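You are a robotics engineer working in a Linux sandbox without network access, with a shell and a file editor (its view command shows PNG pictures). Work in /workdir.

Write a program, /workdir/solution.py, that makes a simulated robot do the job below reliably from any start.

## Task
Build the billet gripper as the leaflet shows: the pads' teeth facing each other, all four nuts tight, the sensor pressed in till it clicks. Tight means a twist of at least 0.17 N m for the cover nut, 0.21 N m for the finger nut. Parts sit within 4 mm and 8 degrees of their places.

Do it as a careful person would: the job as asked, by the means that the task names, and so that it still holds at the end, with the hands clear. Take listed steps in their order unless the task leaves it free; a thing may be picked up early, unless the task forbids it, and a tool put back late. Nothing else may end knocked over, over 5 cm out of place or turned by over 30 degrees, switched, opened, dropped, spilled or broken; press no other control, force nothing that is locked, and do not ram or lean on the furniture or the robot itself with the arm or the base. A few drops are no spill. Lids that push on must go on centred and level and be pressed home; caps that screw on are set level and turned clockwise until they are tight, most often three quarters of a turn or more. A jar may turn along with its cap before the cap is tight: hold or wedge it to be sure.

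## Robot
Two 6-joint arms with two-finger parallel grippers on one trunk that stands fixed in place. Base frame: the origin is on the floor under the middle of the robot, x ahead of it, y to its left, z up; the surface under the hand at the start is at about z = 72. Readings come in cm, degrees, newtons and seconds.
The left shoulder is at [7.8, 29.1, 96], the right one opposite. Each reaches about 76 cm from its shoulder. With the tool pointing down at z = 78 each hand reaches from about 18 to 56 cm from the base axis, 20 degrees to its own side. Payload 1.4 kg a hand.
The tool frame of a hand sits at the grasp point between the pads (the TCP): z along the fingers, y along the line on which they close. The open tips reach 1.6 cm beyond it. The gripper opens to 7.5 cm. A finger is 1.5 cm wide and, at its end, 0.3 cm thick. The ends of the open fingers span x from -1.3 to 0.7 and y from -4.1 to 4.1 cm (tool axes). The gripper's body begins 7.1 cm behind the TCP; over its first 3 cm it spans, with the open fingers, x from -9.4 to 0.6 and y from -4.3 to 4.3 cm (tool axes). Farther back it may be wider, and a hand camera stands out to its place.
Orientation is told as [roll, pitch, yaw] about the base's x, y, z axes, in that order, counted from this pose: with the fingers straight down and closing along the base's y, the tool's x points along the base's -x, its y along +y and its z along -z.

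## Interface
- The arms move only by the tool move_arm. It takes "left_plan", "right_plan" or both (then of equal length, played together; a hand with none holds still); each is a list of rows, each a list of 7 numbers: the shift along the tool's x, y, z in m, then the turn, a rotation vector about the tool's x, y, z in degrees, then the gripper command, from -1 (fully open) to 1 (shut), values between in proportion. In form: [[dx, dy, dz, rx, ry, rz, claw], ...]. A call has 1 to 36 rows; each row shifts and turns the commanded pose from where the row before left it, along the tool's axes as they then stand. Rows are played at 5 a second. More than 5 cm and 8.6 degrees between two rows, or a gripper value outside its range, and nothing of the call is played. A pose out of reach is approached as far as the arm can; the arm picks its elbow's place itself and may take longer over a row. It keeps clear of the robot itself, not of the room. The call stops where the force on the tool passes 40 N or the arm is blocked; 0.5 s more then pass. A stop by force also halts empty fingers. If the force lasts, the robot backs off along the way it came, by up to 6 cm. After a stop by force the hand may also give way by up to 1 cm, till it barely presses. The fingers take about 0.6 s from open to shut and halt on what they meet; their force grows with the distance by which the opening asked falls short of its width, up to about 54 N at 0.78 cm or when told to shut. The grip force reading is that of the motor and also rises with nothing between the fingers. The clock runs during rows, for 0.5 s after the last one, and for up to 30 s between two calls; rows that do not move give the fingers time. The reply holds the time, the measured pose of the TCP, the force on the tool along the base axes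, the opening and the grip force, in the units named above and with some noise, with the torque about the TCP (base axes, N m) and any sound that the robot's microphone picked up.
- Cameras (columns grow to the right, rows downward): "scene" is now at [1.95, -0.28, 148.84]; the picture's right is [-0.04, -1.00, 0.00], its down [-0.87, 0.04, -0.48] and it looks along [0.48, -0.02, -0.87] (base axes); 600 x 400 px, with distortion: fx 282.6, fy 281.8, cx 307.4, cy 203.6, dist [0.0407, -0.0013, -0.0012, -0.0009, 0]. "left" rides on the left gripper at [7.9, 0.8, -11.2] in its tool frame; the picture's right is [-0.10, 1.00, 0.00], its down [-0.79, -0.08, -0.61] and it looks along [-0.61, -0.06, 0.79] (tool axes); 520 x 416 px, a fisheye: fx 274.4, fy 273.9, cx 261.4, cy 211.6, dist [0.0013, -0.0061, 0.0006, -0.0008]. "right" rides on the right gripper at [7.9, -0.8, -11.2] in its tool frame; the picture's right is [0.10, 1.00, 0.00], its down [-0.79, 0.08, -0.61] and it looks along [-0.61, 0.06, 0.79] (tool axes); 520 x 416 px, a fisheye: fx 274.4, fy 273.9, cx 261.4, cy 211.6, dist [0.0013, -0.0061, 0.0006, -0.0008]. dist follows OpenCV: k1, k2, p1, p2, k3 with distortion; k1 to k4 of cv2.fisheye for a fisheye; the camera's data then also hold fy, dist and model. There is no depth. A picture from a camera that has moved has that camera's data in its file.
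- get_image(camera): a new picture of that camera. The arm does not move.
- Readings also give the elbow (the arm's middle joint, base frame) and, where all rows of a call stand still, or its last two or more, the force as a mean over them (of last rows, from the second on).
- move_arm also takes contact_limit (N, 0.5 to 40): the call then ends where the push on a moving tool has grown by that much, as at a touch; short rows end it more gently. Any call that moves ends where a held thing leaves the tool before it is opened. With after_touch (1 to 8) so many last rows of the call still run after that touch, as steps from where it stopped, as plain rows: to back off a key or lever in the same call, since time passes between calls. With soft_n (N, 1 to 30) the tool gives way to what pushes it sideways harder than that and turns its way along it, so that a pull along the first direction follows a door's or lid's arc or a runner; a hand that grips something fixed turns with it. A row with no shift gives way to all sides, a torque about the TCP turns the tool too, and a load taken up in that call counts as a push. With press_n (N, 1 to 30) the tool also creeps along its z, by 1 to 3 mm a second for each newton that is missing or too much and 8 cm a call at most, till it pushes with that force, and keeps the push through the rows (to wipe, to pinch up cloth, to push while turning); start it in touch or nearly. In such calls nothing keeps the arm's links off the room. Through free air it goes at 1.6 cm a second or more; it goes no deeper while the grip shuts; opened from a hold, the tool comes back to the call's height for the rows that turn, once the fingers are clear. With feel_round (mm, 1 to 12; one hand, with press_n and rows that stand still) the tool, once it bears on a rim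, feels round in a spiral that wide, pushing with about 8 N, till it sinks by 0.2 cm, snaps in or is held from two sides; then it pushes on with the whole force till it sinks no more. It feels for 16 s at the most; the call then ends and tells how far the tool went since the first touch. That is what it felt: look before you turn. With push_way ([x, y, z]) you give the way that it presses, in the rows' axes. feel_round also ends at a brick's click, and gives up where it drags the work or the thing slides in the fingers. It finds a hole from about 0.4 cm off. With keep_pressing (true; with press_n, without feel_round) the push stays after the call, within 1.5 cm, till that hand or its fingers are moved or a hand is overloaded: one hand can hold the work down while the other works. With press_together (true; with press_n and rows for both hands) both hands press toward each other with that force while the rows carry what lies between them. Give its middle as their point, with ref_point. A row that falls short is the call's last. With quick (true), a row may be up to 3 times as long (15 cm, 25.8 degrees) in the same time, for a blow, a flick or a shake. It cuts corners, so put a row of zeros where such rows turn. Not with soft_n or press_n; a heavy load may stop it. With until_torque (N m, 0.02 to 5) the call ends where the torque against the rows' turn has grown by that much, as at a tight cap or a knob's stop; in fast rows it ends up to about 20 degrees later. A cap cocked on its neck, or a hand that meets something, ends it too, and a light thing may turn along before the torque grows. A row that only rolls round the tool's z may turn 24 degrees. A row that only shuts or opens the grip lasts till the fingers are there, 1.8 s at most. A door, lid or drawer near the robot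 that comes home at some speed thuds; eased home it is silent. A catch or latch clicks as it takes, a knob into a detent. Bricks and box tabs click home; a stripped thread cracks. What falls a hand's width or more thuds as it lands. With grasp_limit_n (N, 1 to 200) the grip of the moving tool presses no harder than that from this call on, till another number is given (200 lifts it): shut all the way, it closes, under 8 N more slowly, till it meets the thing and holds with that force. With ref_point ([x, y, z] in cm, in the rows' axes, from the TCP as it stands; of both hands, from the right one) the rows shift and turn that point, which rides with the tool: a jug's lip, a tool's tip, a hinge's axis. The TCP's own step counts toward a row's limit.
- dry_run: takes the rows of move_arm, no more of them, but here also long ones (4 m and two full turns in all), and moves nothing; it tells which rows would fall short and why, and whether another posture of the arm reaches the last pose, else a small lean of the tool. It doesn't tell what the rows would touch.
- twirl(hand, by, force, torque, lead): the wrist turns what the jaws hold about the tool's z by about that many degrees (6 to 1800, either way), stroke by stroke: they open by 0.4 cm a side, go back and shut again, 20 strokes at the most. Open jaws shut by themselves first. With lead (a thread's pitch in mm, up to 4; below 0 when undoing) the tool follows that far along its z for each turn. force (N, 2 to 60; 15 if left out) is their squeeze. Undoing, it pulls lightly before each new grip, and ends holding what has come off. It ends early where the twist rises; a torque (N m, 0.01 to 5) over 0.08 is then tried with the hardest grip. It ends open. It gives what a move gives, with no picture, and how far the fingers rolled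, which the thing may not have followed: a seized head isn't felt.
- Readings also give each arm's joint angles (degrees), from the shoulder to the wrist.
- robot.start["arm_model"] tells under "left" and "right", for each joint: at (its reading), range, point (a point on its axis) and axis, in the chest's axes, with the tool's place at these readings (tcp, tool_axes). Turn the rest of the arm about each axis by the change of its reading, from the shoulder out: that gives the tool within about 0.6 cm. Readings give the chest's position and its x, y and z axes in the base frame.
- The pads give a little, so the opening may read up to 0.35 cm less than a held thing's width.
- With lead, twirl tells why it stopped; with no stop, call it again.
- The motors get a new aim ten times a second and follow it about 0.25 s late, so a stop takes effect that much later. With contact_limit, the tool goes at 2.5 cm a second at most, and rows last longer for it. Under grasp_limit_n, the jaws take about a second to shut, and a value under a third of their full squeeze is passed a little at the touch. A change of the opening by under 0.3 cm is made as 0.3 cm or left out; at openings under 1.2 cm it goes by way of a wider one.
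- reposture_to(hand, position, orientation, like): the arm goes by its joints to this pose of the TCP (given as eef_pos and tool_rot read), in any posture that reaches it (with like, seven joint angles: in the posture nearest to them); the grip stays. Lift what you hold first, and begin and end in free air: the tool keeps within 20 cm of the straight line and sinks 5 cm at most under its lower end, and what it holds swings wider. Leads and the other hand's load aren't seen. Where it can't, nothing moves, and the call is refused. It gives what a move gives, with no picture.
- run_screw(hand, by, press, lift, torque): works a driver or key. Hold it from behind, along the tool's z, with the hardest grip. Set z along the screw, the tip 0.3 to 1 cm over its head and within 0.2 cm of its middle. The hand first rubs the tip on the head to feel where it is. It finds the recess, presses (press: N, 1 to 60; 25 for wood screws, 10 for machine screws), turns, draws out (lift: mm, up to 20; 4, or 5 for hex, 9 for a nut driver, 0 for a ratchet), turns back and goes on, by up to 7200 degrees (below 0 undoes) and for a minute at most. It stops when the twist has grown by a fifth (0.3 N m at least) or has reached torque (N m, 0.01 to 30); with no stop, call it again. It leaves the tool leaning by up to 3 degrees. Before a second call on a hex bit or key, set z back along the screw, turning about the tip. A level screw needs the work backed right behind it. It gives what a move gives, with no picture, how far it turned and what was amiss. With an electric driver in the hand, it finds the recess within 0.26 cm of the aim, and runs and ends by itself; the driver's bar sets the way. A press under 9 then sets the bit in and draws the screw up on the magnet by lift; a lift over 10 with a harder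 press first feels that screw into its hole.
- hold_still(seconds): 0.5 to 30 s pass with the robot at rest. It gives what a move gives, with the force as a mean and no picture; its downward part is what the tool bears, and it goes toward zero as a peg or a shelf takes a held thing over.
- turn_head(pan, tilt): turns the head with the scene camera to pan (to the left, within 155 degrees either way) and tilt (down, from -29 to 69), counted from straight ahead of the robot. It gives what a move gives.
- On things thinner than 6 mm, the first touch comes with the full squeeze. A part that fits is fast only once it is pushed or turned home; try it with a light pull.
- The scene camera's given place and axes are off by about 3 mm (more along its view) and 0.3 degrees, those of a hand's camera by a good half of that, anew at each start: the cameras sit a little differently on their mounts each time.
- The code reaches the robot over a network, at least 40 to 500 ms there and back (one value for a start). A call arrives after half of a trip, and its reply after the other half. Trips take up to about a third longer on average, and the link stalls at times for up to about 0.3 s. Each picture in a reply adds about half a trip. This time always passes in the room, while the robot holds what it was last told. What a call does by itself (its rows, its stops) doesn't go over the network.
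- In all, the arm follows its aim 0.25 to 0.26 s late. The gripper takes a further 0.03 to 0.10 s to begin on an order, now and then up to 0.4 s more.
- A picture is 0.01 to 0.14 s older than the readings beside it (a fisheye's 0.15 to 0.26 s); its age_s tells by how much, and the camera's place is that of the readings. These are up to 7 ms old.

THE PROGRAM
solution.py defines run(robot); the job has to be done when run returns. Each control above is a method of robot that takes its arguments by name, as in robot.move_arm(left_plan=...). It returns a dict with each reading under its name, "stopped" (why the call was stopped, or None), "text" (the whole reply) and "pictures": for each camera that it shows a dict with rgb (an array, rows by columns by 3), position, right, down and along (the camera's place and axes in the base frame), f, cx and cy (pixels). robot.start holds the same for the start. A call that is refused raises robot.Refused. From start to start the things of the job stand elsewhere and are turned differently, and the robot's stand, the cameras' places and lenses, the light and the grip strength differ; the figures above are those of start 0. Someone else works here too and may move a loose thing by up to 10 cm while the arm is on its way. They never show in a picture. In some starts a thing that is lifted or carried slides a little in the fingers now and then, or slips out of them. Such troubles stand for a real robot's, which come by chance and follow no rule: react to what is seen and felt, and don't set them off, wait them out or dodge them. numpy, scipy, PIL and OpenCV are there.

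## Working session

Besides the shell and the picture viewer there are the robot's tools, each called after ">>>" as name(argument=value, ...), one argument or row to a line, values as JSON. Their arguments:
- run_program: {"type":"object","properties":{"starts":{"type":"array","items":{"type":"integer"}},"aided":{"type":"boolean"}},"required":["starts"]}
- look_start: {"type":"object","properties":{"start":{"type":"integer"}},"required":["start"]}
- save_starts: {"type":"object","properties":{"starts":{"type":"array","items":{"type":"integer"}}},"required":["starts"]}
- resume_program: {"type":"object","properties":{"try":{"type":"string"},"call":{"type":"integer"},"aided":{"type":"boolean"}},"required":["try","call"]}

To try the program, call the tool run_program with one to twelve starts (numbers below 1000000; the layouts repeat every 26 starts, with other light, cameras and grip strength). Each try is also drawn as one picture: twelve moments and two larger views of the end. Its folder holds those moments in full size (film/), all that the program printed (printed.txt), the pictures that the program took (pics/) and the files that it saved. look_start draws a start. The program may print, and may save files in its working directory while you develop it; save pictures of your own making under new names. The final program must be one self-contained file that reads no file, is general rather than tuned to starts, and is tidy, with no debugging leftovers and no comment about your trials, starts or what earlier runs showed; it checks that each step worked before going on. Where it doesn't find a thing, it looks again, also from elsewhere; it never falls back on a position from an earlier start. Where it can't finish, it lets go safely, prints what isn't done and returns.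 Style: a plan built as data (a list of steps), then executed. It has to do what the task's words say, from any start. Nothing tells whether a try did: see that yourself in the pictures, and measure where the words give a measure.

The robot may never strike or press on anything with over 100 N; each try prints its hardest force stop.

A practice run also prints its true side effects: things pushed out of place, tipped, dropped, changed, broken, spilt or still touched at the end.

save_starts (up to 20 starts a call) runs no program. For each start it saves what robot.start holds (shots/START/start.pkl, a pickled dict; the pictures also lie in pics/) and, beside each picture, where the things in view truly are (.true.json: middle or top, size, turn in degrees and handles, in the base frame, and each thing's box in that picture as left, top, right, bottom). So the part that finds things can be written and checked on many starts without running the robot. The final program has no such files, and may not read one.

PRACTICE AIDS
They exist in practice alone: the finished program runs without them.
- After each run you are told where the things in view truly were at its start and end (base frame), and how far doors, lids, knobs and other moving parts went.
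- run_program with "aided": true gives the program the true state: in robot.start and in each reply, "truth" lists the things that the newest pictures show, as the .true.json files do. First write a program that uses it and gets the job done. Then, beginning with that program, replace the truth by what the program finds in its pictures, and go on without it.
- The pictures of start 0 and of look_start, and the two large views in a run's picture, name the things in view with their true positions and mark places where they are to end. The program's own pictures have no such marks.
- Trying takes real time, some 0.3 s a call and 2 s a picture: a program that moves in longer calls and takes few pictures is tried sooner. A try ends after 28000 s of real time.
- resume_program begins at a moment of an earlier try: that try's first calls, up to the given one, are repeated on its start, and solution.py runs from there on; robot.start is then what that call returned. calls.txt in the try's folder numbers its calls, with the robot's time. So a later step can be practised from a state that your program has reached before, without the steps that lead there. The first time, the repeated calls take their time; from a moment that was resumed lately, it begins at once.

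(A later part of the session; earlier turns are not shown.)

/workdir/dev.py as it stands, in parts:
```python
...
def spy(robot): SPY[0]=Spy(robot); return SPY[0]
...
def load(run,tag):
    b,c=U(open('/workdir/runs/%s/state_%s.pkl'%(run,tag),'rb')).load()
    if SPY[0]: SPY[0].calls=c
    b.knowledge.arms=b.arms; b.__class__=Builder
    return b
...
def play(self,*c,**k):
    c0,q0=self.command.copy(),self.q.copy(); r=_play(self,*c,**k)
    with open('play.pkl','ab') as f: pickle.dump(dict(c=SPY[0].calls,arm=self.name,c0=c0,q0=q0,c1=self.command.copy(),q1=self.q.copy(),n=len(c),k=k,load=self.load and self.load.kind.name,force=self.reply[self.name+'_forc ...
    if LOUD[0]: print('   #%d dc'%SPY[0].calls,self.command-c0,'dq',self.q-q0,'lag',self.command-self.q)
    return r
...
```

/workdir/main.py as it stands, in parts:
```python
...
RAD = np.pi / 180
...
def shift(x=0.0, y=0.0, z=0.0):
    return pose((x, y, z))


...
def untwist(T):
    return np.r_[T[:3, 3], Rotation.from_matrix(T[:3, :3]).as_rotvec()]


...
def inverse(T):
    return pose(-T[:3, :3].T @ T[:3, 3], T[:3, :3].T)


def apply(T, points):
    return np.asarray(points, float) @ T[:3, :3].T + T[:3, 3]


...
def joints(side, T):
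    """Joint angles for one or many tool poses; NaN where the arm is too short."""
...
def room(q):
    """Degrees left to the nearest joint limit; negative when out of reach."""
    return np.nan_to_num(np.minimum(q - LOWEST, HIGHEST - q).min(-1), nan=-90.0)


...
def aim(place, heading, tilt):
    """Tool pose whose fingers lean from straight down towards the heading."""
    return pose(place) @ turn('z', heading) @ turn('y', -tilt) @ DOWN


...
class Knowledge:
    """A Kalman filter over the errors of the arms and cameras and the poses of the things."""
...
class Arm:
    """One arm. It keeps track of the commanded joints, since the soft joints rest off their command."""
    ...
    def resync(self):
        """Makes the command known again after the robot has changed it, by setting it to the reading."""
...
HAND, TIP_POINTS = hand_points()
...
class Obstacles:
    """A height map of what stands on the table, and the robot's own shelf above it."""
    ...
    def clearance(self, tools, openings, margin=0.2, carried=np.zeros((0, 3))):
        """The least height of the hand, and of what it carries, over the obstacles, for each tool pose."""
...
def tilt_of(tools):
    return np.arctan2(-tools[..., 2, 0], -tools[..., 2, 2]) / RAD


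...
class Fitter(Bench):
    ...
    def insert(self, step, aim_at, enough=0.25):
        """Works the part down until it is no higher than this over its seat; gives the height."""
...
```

View /workdir/runs/025_start0/film.png

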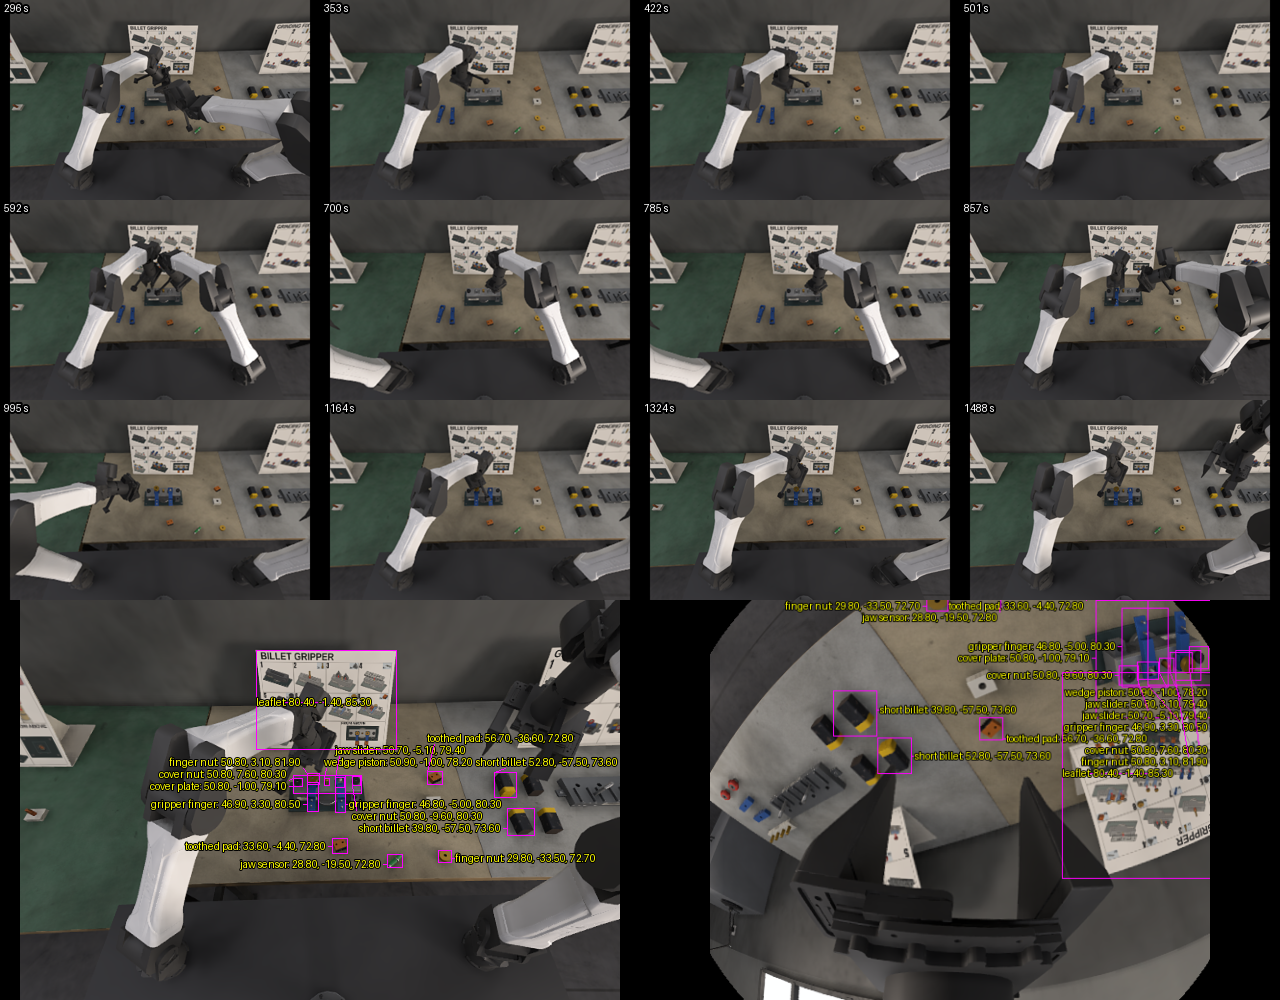

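```bash
cd /workdir && cat > solution.py <<'E'
import sys; sys.path.insert(0,'/workdir')
from dev import *
def run(robot):
    k=Knowledge(); a=Arm(robot,'right',k); l=Arm(robot,'left',k)
    l.play(joints(1,aim((22,54,99),55,0))); a.resync()
    rng=np.random.default_rng(0); out=[]; t=time.time()
    for i in range(700):
        while True:
            p=np.array([rng.uniform(10,42),rng.uniform(-62,15),rng.uniform(73,92)])
            h=np.arctan2(p[1]+30,p[0]-6)/RAD+rng.uniform(-110,110)
            T=aim(p,h,rng.uniform(-40,70)); q=joints(-1,T)
            if room(q)>2 and Obstacles([],[],72).clearance(T[None],5)[0]>0: break
        row=[*map(float,untwist(inverse(a.told)@T)/[100,100,100,RAD,RAD,RAD]),-1.]
        try: r=robot.dry_run(right_plan=[row]); txt=r['text']
        except robot.Refused as e: txt='REFUSED '+str(e)
        out.append((T,q,txt))
        if i<6: print(q,txt[:400])
        if time.time()-t>400: break
    print(len(out),time.time()-t); pickle.dump(out,open('dry.pkl','wb'))
E
```

```text
(no output)
```

>>> run_program(
  starts=[0],
)

```text
start 0: the program crashed; ended at 3 s after 1 calls; force stops 0; side effects: none; picture: runs/026_start0/film.png
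truly, at the start (base frame, cm): wedge piston middle [43.3, 30.2, 75.4], turned 148.0 degrees; cover plate middle [57.0, 30.2, 72.5], turned -58.0 degrees; jaw slider middle [47.1, -27.3, 74.8], turned -29.0 degrees; gripper finger middle [39.0, 17.6, 72.8], turned 94.0 degrees; toothed pad middle [33.6, -4.4, 72.8], turned -162.0 degrees; jaw slider middle [72.5, -29.4, 74.8], turned -133.0 degrees; gripper finger middle [40.1, 24.7, 72.8], turned -99.0 degrees; toothed pad middle [56.7, -36.6, 72.8], turned -154.0 degrees; cover nut middle [62.9, -18.6, 72.7], turned 8.0 degrees; finger nut middle [29.8, -33.5, 72.7], turned 145.0 degrees; cover nut middle [34.5, 11.5, 72.7], turned -35.0 degrees; finger nut middle [35.8, -32.0, 72.7], turned 116.0 degrees; jaw sensor middle [28.8, -19.5, 72.8], turned -141.0 degrees; short billet middle [39.8, -57.5, 73.6], turned -87.0 degrees; short billet middle [39.8, -66.0, 73.6], turned -94.0 degrees; short billet middle [52.8, -57.5, 73.6], turned 88.0 degrees
truly, at the end (base frame, cm): wedge piston middle [43.3, 30.2, 75.4], turned 148.0 degrees; cover plate middle [57.0, 30.2, 72.5], turned -58.0 degrees; jaw slider middle [47.1, -27.3, 74.8], turned -29.0 degrees; gripper finger middle [39.0, 17.6, 72.8], turned 94.0 degrees; toothed pad middle [33.6, -4.4, 72.8], turned -162.0 degrees; jaw slider middle [72.5, -29.4, 74.8], turned -133.0 degrees; gripper finger middle [40.1, 24.7, 72.8], turned -99.0 degrees; toothed pad middle [56.7, -36.6, 72.8], turned -154.0 degrees; cover nut middle [62.9, -18.6, 72.7], turned 8.0 degrees; finger nut middle [29.8, -33.5, 72.7], turned 145.0 degrees; cover nut middle [34.5, 11.5, 72.7], turned -35.0 degrees; finger nut middle [35.8, -32.0, 72.7], turned 116.0 degrees; jaw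 sensor middle [28.8, -19.5, 72.8], turned -141.0 degrees; short billet middle [39.8, -57.5, 73.6], turned -87.0 degrees; short billet middle [39.8, -66.0, 73.6], turned -94.0 degrees; short billet middle [52.8, -57.5, 73.6], turned 88.0 degrees
Traceback (most recent call last):
  File "solution.py", line 5, in run
    l.play(joints(1,aim((22,54,99),55,0))); a.resync()
    ~~~~~~^^^^^^^^^^^^^^^^^^^^^^^^^^^^^^^^
  File "/workdir/dev.py", line 76, in play
    with open('play.pkl','ab') as f: pickle.dump(dict(c=SPY[0].calls,arm=self.name,c0=c0,q0=q0,c1=self.command.copy(),q1=self.q.copy(),n=len(c),k=k,load=self.load and self.load.kind.name,force=self.reply[self.name+'_force'],torque=self.reply[self.name+'_torque'],opening=self.opening),f)
                                                        ^^^^^^^^^^^^
AttributeError: 'NoneType' object has no attribute 'calls'
```

```bash
cd /workdir && sed -i 's/    k=Knowledge();/    robot=spy(robot); k=Knowledge();/; s/r=robot.dry_run/r=robot._r.dry_run/' solution.py
```

```text
(no output)
```

>>> run_program(
  starts=[0],
  aided=true,
)

```text
start 0: the program ran to its end; ended at 43 s after 702 calls; force stops 0; side effects: none; picture: runs/027_start0/film.png
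truly, at the start (base frame, cm): wedge piston middle [43.3, 30.2, 75.4], turned 148.0 degrees; cover plate middle [57.0, 30.2, 72.5], turned -58.0 degrees; jaw slider middle [47.1, -27.3, 74.8], turned -29.0 degrees; gripper finger middle [39.0, 17.6, 72.8], turned 94.0 degrees; toothed pad middle [33.6, -4.4, 72.8], turned -162.0 degrees; jaw slider middle [72.5, -29.4, 74.8], turned -133.0 degrees; gripper finger middle [40.1, 24.7, 72.8], turned -99.0 degrees; toothed pad middle [56.7, -36.6, 72.8], turned -154.0 degrees; cover nut middle [62.9, -18.6, 72.7], turned 8.0 degrees; finger nut middle [29.8, -33.5, 72.7], turned 145.0 degrees; cover nut middle [34.5, 11.5, 72.7], turned -35.0 degrees; finger nut middle [35.8, -32.0, 72.7], turned 116.0 degrees; jaw sensor middle [28.8, -19.5, 72.8], turned -141.0 degrees; short billet middle [39.8, -57.5, 73.6], turned -87.0 degrees; short billet middle [39.8, -66.0, 73.6], turned -94.0 degrees; short billet middle [52.8, -57.5, 73.6], turned 88.0 degrees
truly, at the end (base frame, cm): wedge piston middle [43.3, 30.2, 75.4], turned 148.0 degrees; cover plate middle [57.0, 30.2, 72.5], turned -58.0 degrees; jaw slider middle [47.1, -27.3, 74.8], turned -29.0 degrees; gripper finger middle [39.0, 17.6, 72.8], turned 94.0 degrees; toothed pad middle [33.6, -4.4, 72.8], turned -162.0 degrees; jaw slider middle [72.5, -29.4, 74.8], turned -133.0 degrees; gripper finger middle [40.1, 24.7, 72.8], turned -99.0 degrees; toothed pad middle [56.7, -36.6, 72.8], turned -154.0 degrees; cover nut middle [62.9, -18.6, 72.7], turned 8.0 degrees; finger nut middle [29.8, -33.5, 72.7], turned 145.0 degrees; cover nut middle [34.5, 11.5, 72.7], turned -35.0 degrees; finger nut middle [35.8, -32.0, 72.7], turned 116.0 degrees; jaw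 sensor middle [28.8, -19.5, 72.8], turned -141.0 degrees; short billet middle [39.8, -57.5, 73.6], turned -87.0 degrees; short billet middle [39.8, -66.0, 73.6], turned -94.0 degrees; short billet middle [52.8, -57.5, 73.6], turned 88.0 degrees
[ 18.76   1.41 156.99 -40.47  76.92  -6.84] every row is in reach
[ 65.82  32.23  79.36  44.95  68.27 -40.46] every row is in reach
[ -6.02  18.11 142.41   7.88  76.42 -48.85] every row is in reach
[-22.39   6.17 130.55  40.65  91.59  31.17] every row is in reach
[-34.36  13.44 109.41  57.27  86.98  87.68] every row is in reach
[-40.89  32.01 125.58  29.35  91.72 -13.85] every row is in reach
700 44.23820161819458
```

```bash
cd /workdir && python -c "
from dev import *
D=pickle.load(open('runs/027_start0/dry.pkl','rb'))
bad=[d for d in D if 'every row' not in d[2]]; print(len(bad))
import collections,re
print(collections.Counter(re.sub(r'[-0-9.]+','N',d[2])[:230] for d in bad).most_common(8))
for T,q,t in bad[:45]: print(T[:3,3].round(0),'tilt %.0f'%tilt_of(T),q.round(0),'cam',apply(T,(7.9,-.8,-11.2)).round(1),re.findall(r'[0-9.]+ (?:cm|deg)',t))
"
```

```text
33
[("right hand would fall short: row N (row N: the arm would meet the robot's body; short by N cm and N degrees; no clear posture reaches the last pose from here; it does with the tool turned by [N, N, N] degrees about the base axes)", 24), ("right hand would fall short: row N (row N: the arm would meet the robot's body; short by N cm and N degrees; another posture of the arm reaches the last pose)", 7), ("right hand would fall short: row N (row N: the arm would meet the robot's body; short by N cm and N degrees; no clear posture reaches the last pose from here)", 2)]
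[ 27. -26.  78.] tilt 36 [ 27.   2. 157.  12. 125.  74.] cam [ 17.6 -17.   82.8] ['4.1 cm', '10.0 deg']
[ 29. -47.  75.] tilt 50 [-37.  28. 168. -65.  88.  -1.] cam [ 17.8 -40.1  76.5] ['7.0 cm', '19.0 deg']
[ 24. -31.  79.] tilt 32 [ 13.  -6. 161.  15. 120.  72.] cam [ 17.6 -20.   84.2] ['2.4 cm', '7.0 deg']
[ 19. -18.  85.] tilt -36 [ 14.  22. 128.  61.  69.  32.] cam [ 18.6 -19.3  99. ] ['2.6 cm', '4.0 deg']
[32. -3. 75.] tilt 54 [ 63.  51.  97.  49. 142. 112.] cam [20.8  5.4 74.7] ['15.9 cm', '22.0 deg']
[22.  6. 79.] tilt 22 [ 64.  30. 111.  20.  76. -36.] cam [25.1 -5.2 86.7] ['4.4 cm', '9.0 deg']
[ 20. -26.  80.] tilt -30 [-10.  24. 137.  45.  75.  28.] cam [ 18.2 -25.8  93.6] ['2.0 cm', '4.0 deg']
[ 20. -41.  82.] tilt -11 [-42.  12. 133.  45.  87.  14.] cam [ 16.6 -36.3  94.7] ['0.5 cm', '2.0 deg']
[28. -3. 82.] tilt -15 [ 65.  32. 105.  47. 105. -72.] cam [31.9 -5.5 94.9] ['1.5 cm', '5.0 deg']
[ 20. -27.  79.] tilt -18 [-14.  13. 149.  31.  78.  41.] cam [ 16.8 -23.9  91.7] ['3.5 cm', '8.0 deg']
[ 31. -11.  74.] tilt 35 [ 42.  25. 149. -27. 103.  19.] cam [ 18.7 -15.7  78.5] ['10.6 cm', '10.0 deg']
[19. 14. 86.] tilt 67 [ 58.  28. 120. -13.  33. -39.] cam [26.5  2.7 83.4] ['2.9 cm', '6.0 deg']
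[ 22. -41.  78.] tilt 8 [-28.   1. 153.  26.  82. -95.] cam [ 18.7 -49.5  88.5] ['2.4 cm', '8.0 deg']
[27.  1. 80.] tilt 54 [ 58.  18. 151. -43.  98.   6.] cam [18.7 -9.9 80.6] ['10.8 cm', '16.0 deg']
[ 22. -23.  86.] tilt 8 [ 22. -15. 144.  44.  92.  12.] cam [ 12.6 -25.6  96.4] ['5.8 cm', '3.0 deg']
[21. -2. 74.] tilt -25 [63. 62. 77. 66. 92. -4.] cam [21.1 -4.5 87.6] ['1.5 cm', '2.0 deg']
[34. -7. 79.] tilt 66 [ 60.  30. 135. -14. 153.  58.] cam [21.1 -4.  76.7] ['13.0 cm', '21.0 deg']
[ 15. -44.  81.] tilt -20 [-48.  21. 131.  47.  95. -14.] cam [ 11.4 -42.4  94. ] ['1.5 cm', '3.0 deg']
[24.  6. 74.] tilt 19 [ 61.  43. 102.  30.  72. -73.] cam [32.6 -1.6 82.4] ['8.4 cm', '21.0 deg']
[ 30. -38.  73.] tilt 55 [ -1.  44. 172. -82. 123.  28.] cam [ 19.5 -28.9  73.5] ['9.2 cm', '25.0 deg']
[ 24. -45.  74.] tilt 46 [-23.  26. 169. -48. 123.  39.] cam [ 19.7 -32.5  75.8] ['7.8 cm', '27.0 deg']
[ 20. -37.  92.] tilt 42 [ -4. -51. 152.  51. 123.  46.] cam [ 12.6 -26.5  95. ] ['3.9 cm', '24.0 deg']
[27. -7. 79.] tilt -33 [ 66.  47.  99.  56. 115. -46.] cam [27.8 -7.3 92.4] ['0.8 cm', '3.0 deg']
[ 13. -45.  85.] tilt -38 [-65.  32. 113.  73.  90.  -0.] cam [ 12.6 -46.1  99.1] ['0.9 cm', '4.0 deg']
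[ 21. -35.  82.] tilt 1 [ -5. -15. 157.  39.  89. -91.] cam [ 20.9 -43.6  93. ] ['2.0 cm', '9.0 deg']
[ 23. -10.  76.] tilt 7 [ 53.  21. 134.  20.  86. -40.] cam [ 24.3 -19.2  86.7] ['0.8 cm', '2.0 deg']
[ 22. -30.  76.] tilt -8 [ 21.  11. 155.  18.  97. -58.] cam [ 21.6 -36.3  88.5] ['2.4 cm', '7.0 deg']
[ 19. -61.  75.] tilt 58 [-62.  37. 162. -76. 102.   7.] cam [ 15.  -47.6  74.6] ['10.0 cm', '32.0 deg']
[ 25. -20.  74.] tilt 2 [ 19.  22. 144.  12.  91.  56.] cam [ 18.1 -15.5  84.7] ['1.7 cm', '2.0 deg']
[ 14. -57.  80.] tilt 54 [-59.   5. 168. -39. 120.  25.] cam [ 15.1 -43.1  80.6] ['5.9 cm', '26.0 deg']
[ 17. -54.  85.] tilt 58 [-46. -17. 167. -18. 128.  29.] cam [ 17.2 -40.4  84.7] ['1.9 cm', '11.0 deg']
[ 14. -49.  75.] tilt -8 [-50.  21. 145.  18.  97. -62.] cam [  8.2 -51.1  87.3] ['7.2 cm', '4.0 deg']
[ 21. -44.  85.] tilt 60 [ -7. -16. 162.  22. 149.  76.] cam [ 20.1 -30.4  83.8] ['0.5 cm', '4.0 deg']
```

```bash
cd /workdir && cat > solution.py <<'E'
import sys; sys.path.insert(0,'/workdir')
from dev import *
def run(robot):
    robot=spy(robot); k=Knowledge(); a=Arm(robot,'right',k); l=Arm(robot,'left',k)
    l.play(joints(1,aim((22,54,99),55,0))); a.play(joints(-1,aim((42,-30,95),0,10))); a.resync()
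    rng=np.random.default_rng(1); out=[]; t=time.time(); O=Obstacles([],[],72)
    for i in range(2500):
        while True:
            p=np.array([rng.uniform(12,30),rng.uniform(-62,22),73+rng.uniform(0,1)**1.5*27])
            h=np.arctan2(p[1]+30,p[0]-6)/RAD+rng.uniform(-100,100)
            T=aim(p,h,rng.uniform(-40,70))
            Ts=np.array([shift(x)@T for x in np.arange(24,-1,-.75)]); ok=room(joints(-1,Ts))>2
            if ok.sum()<12 or apply(T,HAND[:,:3])[:,2].min()<72: continue
            i0=ok.argmax(); n=np.r_[ok[i0:],False].argmin(); Ts=Ts[i0:i0+n]
            if n>10 and Ts[0,0,3]>33: break
        P=[a.told]+list(Ts)
        rows=[[*map(float,untwist(inverse(x)@y)/[100,100,100,RAD,RAD,RAD]),-1.] for x,y in zip(P,P[1:])]
        try: txt=robot._r.dry_run(right_plan=rows)['text']
        except robot.Refused as e: txt='REFUSED '+str(e)
        out.append((Ts,txt))
        if i<3: print(txt[:300])
        if time.time()-t>450: break
    print(len(out),time.time()-t); pickle.dump(out,open('dry.pkl','wb'))
E
```

```text
(no output)
```

>>> run_program(
  starts=[0],
  aided=true,
)

```text
start 0: the program ran to its end; ended at 136 s after 2503 calls; force stops 0; side effects: none; picture: runs/028_start0/film.png
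truly, at the start (base frame, cm): wedge piston middle [43.3, 30.2, 75.4], turned 148.0 degrees; cover plate middle [57.0, 30.2, 72.5], turned -58.0 degrees; jaw slider middle [47.1, -27.3, 74.8], turned -29.0 degrees; gripper finger middle [39.0, 17.6, 72.8], turned 94.0 degrees; toothed pad middle [33.6, -4.4, 72.8], turned -162.0 degrees; jaw slider middle [72.5, -29.4, 74.8], turned -133.0 degrees; gripper finger middle [40.1, 24.7, 72.8], turned -99.0 degrees; toothed pad middle [56.7, -36.6, 72.8], turned -154.0 degrees; cover nut middle [62.9, -18.6, 72.7], turned 8.0 degrees; finger nut middle [29.8, -33.5, 72.7], turned 145.0 degrees; cover nut middle [34.5, 11.5, 72.7], turned -35.0 degrees; finger nut middle [35.8, -32.0, 72.7], turned 116.0 degrees; jaw sensor middle [28.8, -19.5, 72.8], turned -141.0 degrees; short billet middle [39.8, -57.5, 73.6], turned -87.0 degrees; short billet middle [39.8, -66.0, 73.6], turned -94.0 degrees; short billet middle [52.8, -57.5, 73.6], turned 88.0 degrees
truly, at the end (base frame, cm): wedge piston middle [43.3, 30.2, 75.4], turned 148.0 degrees; cover plate middle [57.0, 30.2, 72.5], turned -58.0 degrees; jaw slider middle [47.1, -27.3, 74.8], turned -29.0 degrees; gripper finger middle [39.0, 17.6, 72.8], turned 94.0 degrees; toothed pad middle [33.6, -4.4, 72.8], turned -162.0 degrees; jaw slider middle [72.5, -29.4, 74.8], turned -133.0 degrees; gripper finger middle [40.1, 24.7, 72.8], turned -99.0 degrees; toothed pad middle [56.7, -36.6, 72.8], turned -154.0 degrees; cover nut middle [62.9, -18.6, 72.7], turned 8.0 degrees; finger nut middle [29.8, -33.5, 72.7], turned 145.0 degrees; cover nut middle [34.5, 11.5, 72.7], turned -35.0 degrees; finger nut middle [35.8, -32.0, 72.7], turned 116.0 degrees; jaw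 sensor middle [28.8, -19.5, 72.8], turned -141.0 degrees; short billet middle [39.8, -57.5, 73.6], turned -87.0 degrees; short billet middle [52.8, -57.5, 73.6], turned 88.0 degrees; short billet middle [39.8, -66.0, 73.6], turned -94.0 degrees
every row is in reach
every row is in reach
right hand would fall short: row 27, 28, 29, 30, 31, 32 (row 27: the arm would meet the robot's body; short by 1.0 cm and 0.0 degrees; no clear posture reaches the last pose from here)
2500 224.9541745185852
```

```bash
cd /workdir && cat > t13.py <<'E'
from dev import *
import re,collections
D=pickle.load(open('runs/028_start0/dry.pkl','rb'))
free=[];edge=[];C=collections.Counter()
for Ts,t in D:
    if 'every row' in t: free+=list(Ts[-1:-12:-2]); continue
    m=re.search(r'\(row (\d+): ([^;]*);',t)
    if not m: C[t[:50]]+=1; continue
    k=int(m.group(1))-1; C[m.group(2)]+=1
    if k>1 and 'body' in m.group(2): free+=list(Ts[:k][-1:-12:-2]); edge.append(Ts[k])
print(C,len(free),len(edge))
pickle.dump((np.array(free),np.array(edge)),open('dry.pkl','wb'))
free=np.array(free)
P=(HAND[:,:3]+HAND[:,3:]*[0,3.75,0])[None]@np.swapaxes(free[:,:3,:3],1,2)+free[:,None,:3,3]
P=P.reshape(-1,3)
print('min x of hand points in free poses; rows z, cols y')
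ys=np.arange(-62,25,4); print('   ',*['%3d'%y for y in ys])
for z in np.arange(122,71,-2):
    m=(P[:,2]>=z)&(P[:,2]<z+2); Q=P[m]
    print('%3d'%z,*['%3.0f'%Q[(Q[:,1]>=y)&(Q[:,1]<y+4),0].min(initial=99) for y in ys])
E
python t13.py
```

```text
Counter({"the arm would meet the robot's body": 941, 'the arm would meet the other arm': 1}) 14957 941
min x of hand points in free poses; rows z, cols y
    -62 -58 -54 -50 -46 -42 -38 -34 -30 -26 -22 -18 -14 -10  -6  -2   2   6  10  14  18  22
122  99  99  99  99  99  99  99  99  99  99  99  99  99  15  26  99  18  99  99  99  99  99
120  25  24  13  14  13  13  12  29  14   8  10  12  15  14  15  12  12  12  12  99  99  99
118   4  13  10  14  13  10  10   9   8   9  10   9   7  13   9  10  10   8  10  11  99  99
116   7   9   7   8   1   8   7   7   8   8   6   7   4   2   5   1   0   6   7   7   9  99
114   4   5   5  -0   0   6   8   5   8   5   4   5   3   0  -0   4  -1   5   2   3  12  99
112  -1   1  -1  -2  -1   4   6   5   8   2   2   4   1   1   1  -2  -2   1   2  -0  12  10
110  -3   3   0  -3  -4   3   6   6   8   2   2   3   0   3   1  -2  -5  -4   3  -0  -1  10
108  -1  -4  -1  -0  -1   2   5   5   6   4   3   1   1   2  -1  -2  -1  -5  -1   1  -2  10
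106   1  -3   1  -0  -1   4   4   6   5   2   3   1   0   1  -3  -1  -3  -3   1  -2  -3  11
104  -0  -2   1  -1  -0  -0   3   5   4   1   0   1   1  -2  -3  -3  -2  -3   0  -3  -1   8
102   0  -4  -0  -2   1  -1   4   7   7  -2   2  -0  -0  -1  -3  -1  -2  -4  -2  -1   2   9
100  -6  -3   1  -2  -3   0   2   8   8  -3  -1   1   0  -0  -0  -1  -1  -4  -0  -1   1  10
 98  -4  -4   2  -4  -4  -0   3   9  10  -1  -1   0  -0  -1  -2  -2  -1  -2   1   3   6   6
 96  -2  -2   1  -4  -4   1   3   9  11   7   2   1  -1  -2  -3  -2  -2  -1  -1   3   7  10
 94  -1  -4  -2  -1  -1   1   5   9  12   7   3  -1   2  -1  -0   0   0  -2  -2  -0  -0   8
 92  -0  -5  -2   1   3   5   4   8  10  -1  -2  -0   1   0  -2  -1  -1   0   4   1   0  11
 90  -6  -1  -2   0   2   3   3   8  10  -2  -2   1   2   1  -1  -1  -2   1   2   1  11  12
 88  -6  -3  -1  -1  -0   2   6  10  10   8   6   4   2   2   1  -0   2   1   3   2  10  10
 86  -4  -1  -2  -2  -0   5  10  11  10  10   8   6   2   2   3   4   5   7   7   8   9  10
 84  -2  -3  -0   1   3  15  16  12  13  15  15  11  12  14  15  15  13  15  15  16  16  16
 82  -1  -1  -0   2   4  15  16  16  16  15  16  15  15  15  15  15  16  16  15  16  16  17
 80   0  -1   0   4   7  14  15  15  16  15  15  16  15  15  15  15  15  16  15  16  16  17
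 78  -1  -2   0   4   6  13  15  15  16  15  15  16  15  13  13  15  14  14  13  15  14  17
 76   0   0  -1   7   7  13  15  16  15  13  13  14  13  13  13  14  14  13  13  14  16  16
 74  -1   1   6   8   9  12  15  14  14  13  13  14  14  13  13  14  14  13  15  14  14  18
 72   0  -0   6   9  10  13  15  16  14  16  15  14  13  13  16  15  14  14  15  20  18  19
```

```bash
cd /workdir && cat > t14.py <<'E'
from dev import *
from scipy.optimize import minimize
free,edge=pickle.load(open('dry.pkl','rb'))
def pts(T,H): return H[None]@np.swapaxes(T[:,:3,:3],1,2)+T[:,None,:3,3]
def sd(P,b):
    d=np.stack([P[...,0]-b[0],np.abs(P[...,1])-b[1],np.maximum(P[...,2]-b[3],b[2]-P[...,2])],-1)
    return np.linalg.norm(np.maximum(d,0),axis=-1)+np.minimum(d.max(-1),0)
H=HAND[:,:3]+HAND[:,3:]*[0,3.75,0]
b=[14.5,42,78,85]
d=sd(pts(edge,H),b); k=d.argmin(1); m=d.min(1)
print(np.histogram(m,np.arange(-3,12,.5)))
print(np.histogram(sd(pts(free,H),b).min(1),np.arange(-3,12,.5))[0])
for i in np.where(m>3)[0][:40]: print(m[i].round(1),edge[i,:3,3].round(0),'tilt %.0f'%tilt_of(edge[i]),joints(-1,edge[i]).round(0),H[k[i]].round(0),apply(edge[i],(7.9,-.8,-11.2)).round(0))
import collections
for kk,c in collections.Counter(k[m<3]).most_common(14): print(H[kk].round(1),c,np.percentile(m[(k==kk)&(m<3)],[5,50,95]))
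E
python t14.py
```

```text
(array([  0,   0,   0,   0,   0,  24,  54, 139, 388, 214,  19,  15,   8,   3,  10,   9,   7,   6,   6,   8,   4,   4,   2,   4,   4,   4,   2,   0,   1]), array([-3. , -2.5, -2. , -1.5, -1. , -0.5,  0. ,  0.5,  1. ,  1.5,  2. ,  2.5,  3. ,  3.5,  4. ,  4.5,  5. ,  5.5,  6. ,  6.5,  7. ,  7.5,  8. ,  8.5,  9. ,  9.5, 10. , 10.5, 11. , 11.5]))
[  0   0   0   0   0  11  22  61 237 452 558 408 531 642 477 612 648 526 682 708 541 675 698 517 645 645 416 382 410]
9.9 [ 20. -21.  96.] tilt 25 [ 32. -39. 136.  59.  91.   3.] [0. 4. 2.] [ 10. -28. 103.]
5.9 [ 22. -29.  92.] tilt 55 [-32. -67. 160.  48.  48. -40.] [ 10.  -2. -12.] [ 10. -36.  92.]
7.1 [15. 20. 97.] tilt 67 [ 96.  47.  55.  69. 157.  80.] [ 10.  -2. -12.] [ 2. 17. 94.]
8.0 [ 15. -31.  95.] tilt -4 [-21. -30. 135.  79.  88.  25.] [-0. -4.  2.] [  9. -26. 106.]
7.5 [ 14. -32.  94.] tilt -13 [-26. -21. 134.  80.  87.  15.] [-0. -4.  2.] [ 10. -29. 107.]
12.4 [ 24. -35.  99.] tilt 57 [ 14. -55. 144.  49. 134.  38.] [ 10.  -2. -12.] [ 13. -27.  99.]
5.1 [ 22. -44.  92.] tilt 58 [-35. -62. 165.  20. 100.   7.] [ 10.  -2. -12.] [ 12. -35.  91.]
3.6 [ 23. -41.  87.] tilt 44 [-36. -46. 166.  17.  85.  -5.] [  9.  -2. -10.] [ 11. -36.  90.]
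5.5 [ 21. -31.  80.] tilt -1 [ -3.   2. 149.  30.  90.   0.] [ 1. -4.  1.] [ 13. -31.  91.]
9.2 [ 26. -21.  99.] tilt 69 [ 39. -69. 158.  24. 110.   8.] [ 10.  -2. -12.] [ 13. -25.  96.]
9.2 [ 25. -31.  88.] tilt 17 [ -2. -21. 144.  41.  94.  14.] [ 1. -4.  0.] [ 15. -28.  97.]
4.4 [ 24. -37.  87.] tilt 38 [-28. -42. 163.  23.  77. -17.] [  9.  -2. -10.] [ 11. -36.  91.]
6.6 [ 17. -14.  97.] tilt 69 [ 25. -76. 162.  32.  49. -20.] [ 10.  -2. -12.] [ 13. -27.  93.]
8.7 [ 28. -30.  94.] tilt 52 [  5. -52. 155.  25.  99.   7.] [  9.  -2. -10.] [ 15. -29.  95.]
4.7 [ 21. -31.  88.] tilt 8 [ -6. -22. 144.  49.  93.  23.] [ 1. -4.  1.] [ 13. -27.  98.]
6.1 [ 22. -18.  91.] tilt 40 [ 29. -45. 155.  33.  76. -17.] [1. 4. 1.] [ 14. -29.  94.]
4.2 [13.  5. 94.] tilt 67 [ 99.  -1. 135.   4. 148.  43.] [ 10.  -2. -12.] [ 2. -3. 91.]
3.1 [ 15. -29.  90.] tilt -38 [ 49.   2. 141.  71. 107. -23.] [-0.  4.  2.] [ 16. -29. 103.]
3.1 [ 23. -45.  74.] tilt 17 [-41.  21. 145.  16. 107.  96.] [-6. -5. -6.] [ 30. -37.  82.]
7.3 [ 22. -36.  89.] tilt 13 [-21. -22. 142.  47.  88. -10.] [ 1. -4.  1.] [ 12. -35.  98.]
3.6 [ 20. -30.  86.] tilt 11 [  0. -25. 151.  44.  86. -21.] [ 1.  4. -0.] [ 11. -35.  95.]
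12.8 [ 14.   3. 100.] tilt 58 [ 97.  10.  98.  71. 148.  89.] [ 10.  -2. -12.] [ 1.  1. 99.]
8.6 [ 15. -34.  95.] tilt -6 [-41. -27. 133.  80.  87.  28.] [-0. -4.  2.] [ 12. -28. 107.]
4.4 [11.  1. 91.] tilt 23 [ 84.   8. 112.  55. 112.  75.] [0. 4. 2.] [ 0. -2. 98.]
3.5 [ 23. -40.  92.] tilt 62 [-28. -77. 170.  25.  94.   2.] [ 10.  -2. -12.] [ 11. -34.  90.]
4.9 [ 21. -32.  89.] tilt 2 [-10. -17. 140.  55.  91.  13.] [ 0. -4.  2.] [ 13. -29. 100.]
8.3 [ 22. -29.  90.] tilt 10 [  5. -22. 139.  53.  91.   3.] [1. 4. 1.] [ 13. -30. 100.]
7.4 [ 23. -30.  83.] tilt 2 [  0.  -4. 145.  37.  90.  -1.] [ 1.  5. -2.] [ 15. -31.  94.]
6.2 [ 16. -26.  93.] tilt 27 [ 40. -51. 145.  72. 113.  56.] [ 0. -4.  2.] [  4. -23.  99.]
4.2 [ 23. -35.  84.] tilt 27 [-19. -30. 161.  22.  87.  -7.] [  9.  -2. -10.] [ 11. -34.  90.]
4.8 [ 19. -29.  91.] tilt 36 [ 34. -44. 149.  65. 125.  75.] [ 0. -4.  2.] [  9. -20.  95.]
4.1 [ 17. -30.  91.] tilt -13 [-28. -19. 140.  69.  82.  38.] [-0. -4.  2.] [ 14. -26. 103.]
4.4 [ 20. -14.  91.] tilt 55 [ 53. -60. 166.  19.  95.   3.] [ 10.  -2. -12.] [ 11. -24.  91.]
12.4 [ 15. -11.  99.] tilt 58 [ 55. -60. 148.  35.  74. -10.] [ 10.  -2. -12.] [ 12. -24.  99.]
11.2 [ 27. -29.  92.] tilt 33 [  3. -36. 146.  37.  90.   0.] [  9.  -2. -10.] [ 14. -30.  97.]
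4.8 [ 21. -29.  83.] tilt -8 [ -0.   1. 141.  45.  89.   8.] [ 1. -4.  1.] [ 14. -29.  95.]
6.4 [ 22. -18.  91.] tilt 28 [ 37. -33. 145.  39.  87.  -6.] [1. 4. 1.] [ 14. -27.  97.]
3.1 [ 20. -29.  85.] tilt -3 [ 11.  -9. 144.  47.  91. -13.] [1. 4. 0.] [ 14. -32.  97.]
12.9 [ 20. -19.  99.] tilt 51 [ 20. -61. 144.  49.  68. -19.] [0. 4. 2.] [ 12. -30. 100.]
13.4 [ 26. -33.  99.] tilt 51 [-15. -55. 145.  40.  78. -10.] [  9.  -2. -10.] [ 13. -34. 100.]
[ 10.1  -1.7 -12.3] 109 [0.88 1.31 1.84]
[ 10.1   1.7 -12.3] 103 [-0.08  0.69  1.46]
[ 0.7  6.2 -5.5] 95 [1.   1.38 1.89]
[-9.   6.2 -6.3] 61 [0.98 1.44 1.9 ]
[ 0.7 -6.2 -5.5] 35 [0.89 1.48 2.39]
[  8.4  -1.7 -13.6] 32 [-0.08  1.27  1.72]
[-9.4  5.2 -9.5] 30 [-0.16  0.8   1.75]
[  8.8  -1.7 -10.5] 27 [0.87 1.27 2.7 ]
[  8.4   1.7 -13.6] 24 [-0.39  0.82  1.28]
[-8.4  6.2 -5.5] 21 [1.05 1.52 2.04]
[  8.8   1.7 -10.5] 17 [0.46 1.06 1.4 ]
[ 0.7  5.2 -9.5] 16 [0.13 0.97 1.48]
[0.7 4.1 1.1] 14 [0.83 1.17 1.42]
[ 0.7 -4.1  1.1] 14 [0.94 1.3  1.61]
```

```bash
cd /workdir && cat > t14.py <<'E'
from dev import *
from scipy.optimize import minimize
free,edge=pickle.load(open('dry.pkl','rb'))
free=free[::2]
def pts(T,H): return H[None]@np.swapaxes(T[:,:3,:3],1,2)+T[:,None,:3,3]
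def sdf(d): return np.linalg.norm(np.maximum(d,0),axis=-1)+np.minimum(d.max(-1),0)
def model(T,p,parts=False):
    H=np.array([(x,s*y,z) for x,y,z in [(.7,4.1,1.6),(-.5,4.1,1.6),(-4,4.7,-1.5),(.7,4.7,-2),(.7,6.2,-5.5),(-4,6.2,-5.5),(-9,6.2,-6.3),(.7,p[9],-9.5),(-9.4,p[9],-9.5),(-9.4,0,-9.5),(-4.4,3.6,-15),(-8,0,-15),(-.8,0,-15),(4,1,-11.5)] for s in(1,-1)]+[(x,y-.8,z) for x,z in ((8.8,-10.3),(p[7],p[8]),(8.4,-13.6)) for y in (-p[10],p[10])])
    P=pts(T,H); x,y,z=np.moveaxis(P,-1,0)
    a=sdf(np.stack([x-p[0],np.abs(y)-p[1],np.maximum(z-p[3],p[2]-z)],-1))
    b=sdf(np.stack([np.hypot(x-p[4],np.abs(y)-30)-p[5],np.maximum(z-p[6],80-z)],-1))
    c=sdf(np.stack([np.hypot(x,y)-p[11],80-z],-1))
    r=np.stack([a.min(1),b.min(1),c.min(1)],-1)
    return r if parts else r.min(1)
def loss(p):
    e=model(edge,p)-1.1; f=model(free,p)-1.1
    return np.log(1+(e/.5)**2).sum()+np.log(1+(np.minimum(f,0)/.5)**2).sum()+.1*np.sum((p-p0)**2)
p0=np.array([14.5,42,78,85,6,5,103,10.1,-12.3,5,1.7,2.])
r=minimize(loss,p0,method='Powell',options=dict(maxiter=4,xtol=.05,ftol=1e-3)); p=r.x; print(p,r.fun)
m=model(edge,p); bins=np.arange(-1,8,.5); print(bins); print(np.histogram(m,bins)[0]); print(np.histogram(model(free,p),bins)[0])
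for i in np.where(m>2.2)[0][:40]: print(model(edge[i:i+1],p,1)[0].round(1),edge[i,:3,3].round(0),'tilt %.0f'%tilt_of(edge[i]),joints(-1,edge[i]).round(0),apply(edge[i],(7.9,-.8,-11.2)).round(0))
E
python t14.py
```

```text
[ 14.91  42.81  79.11  85.12   6.21   4.36  99.3   10.   -12.07   2.35   0.8   -0.02] 423.6743340336476
[-1.  -0.5  0.   0.5  1.   1.5  2.   2.5  3.   3.5  4.   4.5  5.   5.5  6.   6.5  7.   7.5]
[  1   7  30 316 430 109  30   7   7   2   1   0   1   0   0   0   0]
[  0   1   4  42 115 231 199 236 469 317 231 324 257 329 501 322 249]
[ 3.1 14.8 18.8] [ 30. -17.  77.] tilt 67 [ 60.  32. 142.  12. 157.  96.] [ 18. -10.  74.]
[ 2.6 21.6 13.4] [24. -1. 82.] tilt -0 [ 65.  28. 108.  45.  90. -63.] [29. -7. 93.]
[ 2.8 12.7 46.4] [ 22. -48.  74.] tilt 56 [ -76.   33.  144.   12.   35. -101.] [  9. -53.  73.]
[ 3.5 18.3 18.1] [31. -7. 75.] tilt 60 [ 60.  36. 152. -54. 133.  33.] [17. -9. 74.]
[ 2.2 14.7 18. ] [28. -7. 75.] tilt 54 [ 59.  33. 157. -56. 122.  28.] [ 15. -12.  75.]
[ 2.2 16.4 14.1] [24. -8. 83.] tilt -12 [ 67.  12. 131.  36. 102. -94.] [29. -9. 96.]
[ 2.3 17.2 14.8] [23.  6. 81.] tilt 11 [ 66.  35.  97.  45.  79. -69.] [31. -1. 91.]
[ 2.2 19.8 13. ] [23.  1. 82.] tilt 4 [ 66.  28. 107.  44.  86. -70.] [30. -5. 93.]
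[ 2.2 12.1 44.3] [ 23. -45.  74.] tilt 17 [-41.  21. 145.  16. 107.  96.] [ 30. -37.  82.]
[ 2.5  5.7 19.6] [ 23. -15.  87.] tilt 45 [ 58. -31. 161.  15. 121.  36.] [ 10. -19.  89.]
[ 2.6 19.7 17.4] [30. -1. 77.] tilt 65 [ 64.  38. 151. -67. 127.  21.] [18. -7. 74.]
[ 3.2 10.2 40.5] [ 30. -37.  76.] tilt 62 [-44.  32. 169. -59.  36. -47.] [ 18. -43.  74.]
[ 2.7 10.3 42.2] [ 24. -40.  86.] tilt -38 [-62.  20. 129.  57.  61.  45.] [ 23. -40.  99.]
[ 3.9 24.4 16. ] [31.  1. 73.] tilt 55 [ 65.  40. 134. -33. 133.  40.] [17. -2. 73.]
[ 2.6 19.9 17.6] [23.  7. 77.] tilt 33 [ 59.  34. 112.  15.  62. -54.] [30. -4. 82.]
[ 6.6 13.6  3.1] [12. -7. 93.] tilt 39 [ 92.   1. 117.  76. 127. 112.] [-1. -4. 97.]
[ 8.3  3.4 24.4] [ 17. -26.  95.] tilt 15 [ 22. -39. 136.  68.  92.   7.] [  7. -29. 104.]
[ 2.4 17.4 16.2] [23.  5. 81.] tilt 5 [ 67.  37.  94.  46.  86. -55.] [29. -2. 92.]
[ 2.5  9.4 39.7] [ 25. -36.  85.] tilt -36 [-52.  18. 133.  52.  62.  48.] [ 24. -36.  99.]
[ 2.8 17.1 15.9] [29. 12. 75.] tilt 57 [ 72.  46. 118. -31. 127.  29.] [17.  5. 74.]
[ 2.3  8.  35.9] [ 26. -32.  76.] tilt 64 [ -45.   28.  154.   14.   27. -108.] [ 19. -43.  74.]
[ 2.7  3.2 38.2] [ 14. -49.  81.] tilt 19 [-67.  -7. 154.  14.  89.  -3.] [  9. -40.  89.]
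[ 4.  19.4 18.7] [32. -5. 76.] tilt 63 [ 60.  38. 151. -60. 133.  28.] [18. -8. 74.]
[ 8.9  2.3 31.3] [ 28. -29.  99.] tilt 68 [ -6. -68. 158.  24.  75.  -6.] [ 15. -32.  96.]
[ 5.6  3.  31.5] [ 17. -33.  92.] tilt -0 [-10. -24. 137.  67.  90. -10.] [  9. -34. 103.]
[ 2.4 13.5 17.8] [22. 13. 78.] tilt 32 [ 63.  50.  80.  49.  58. -88.] [33.  7. 83.]
[ 5.9  2.2 33.5] [ 19. -45.  91.] tilt 39 [-38. -42. 152.  36. 111.  28.] [ 14. -33.  95.]
[ 3.5 13.9 19. ] [29. 18. 74.] tilt 57 [ 73.  54. 103. -26. 123.  25.] [18. 10. 73.]
[ 2.4 17.4 17.2] [27.  1. 76.] tilt 60 [ 61.  39. 154. -72. 105.   9.] [18. -9. 74.]
[5.1 8.6 5. ] [14. 13. 95.] tilt 68 [ 96.  17. 111.  11. 151.  45.] [ 3.  7. 92.]
[ 3.3 17.  20. ] [32. -8. 78.] tilt 69 [ 59.  37. 159. -75. 136.  24.] [ 19. -11.  74.]
[ 2.3  8.4 17.6] [23. 14. 83.] tilt -7 [ 76.  55.  58.  68.  96. -74.] [29. 11. 95.]
```

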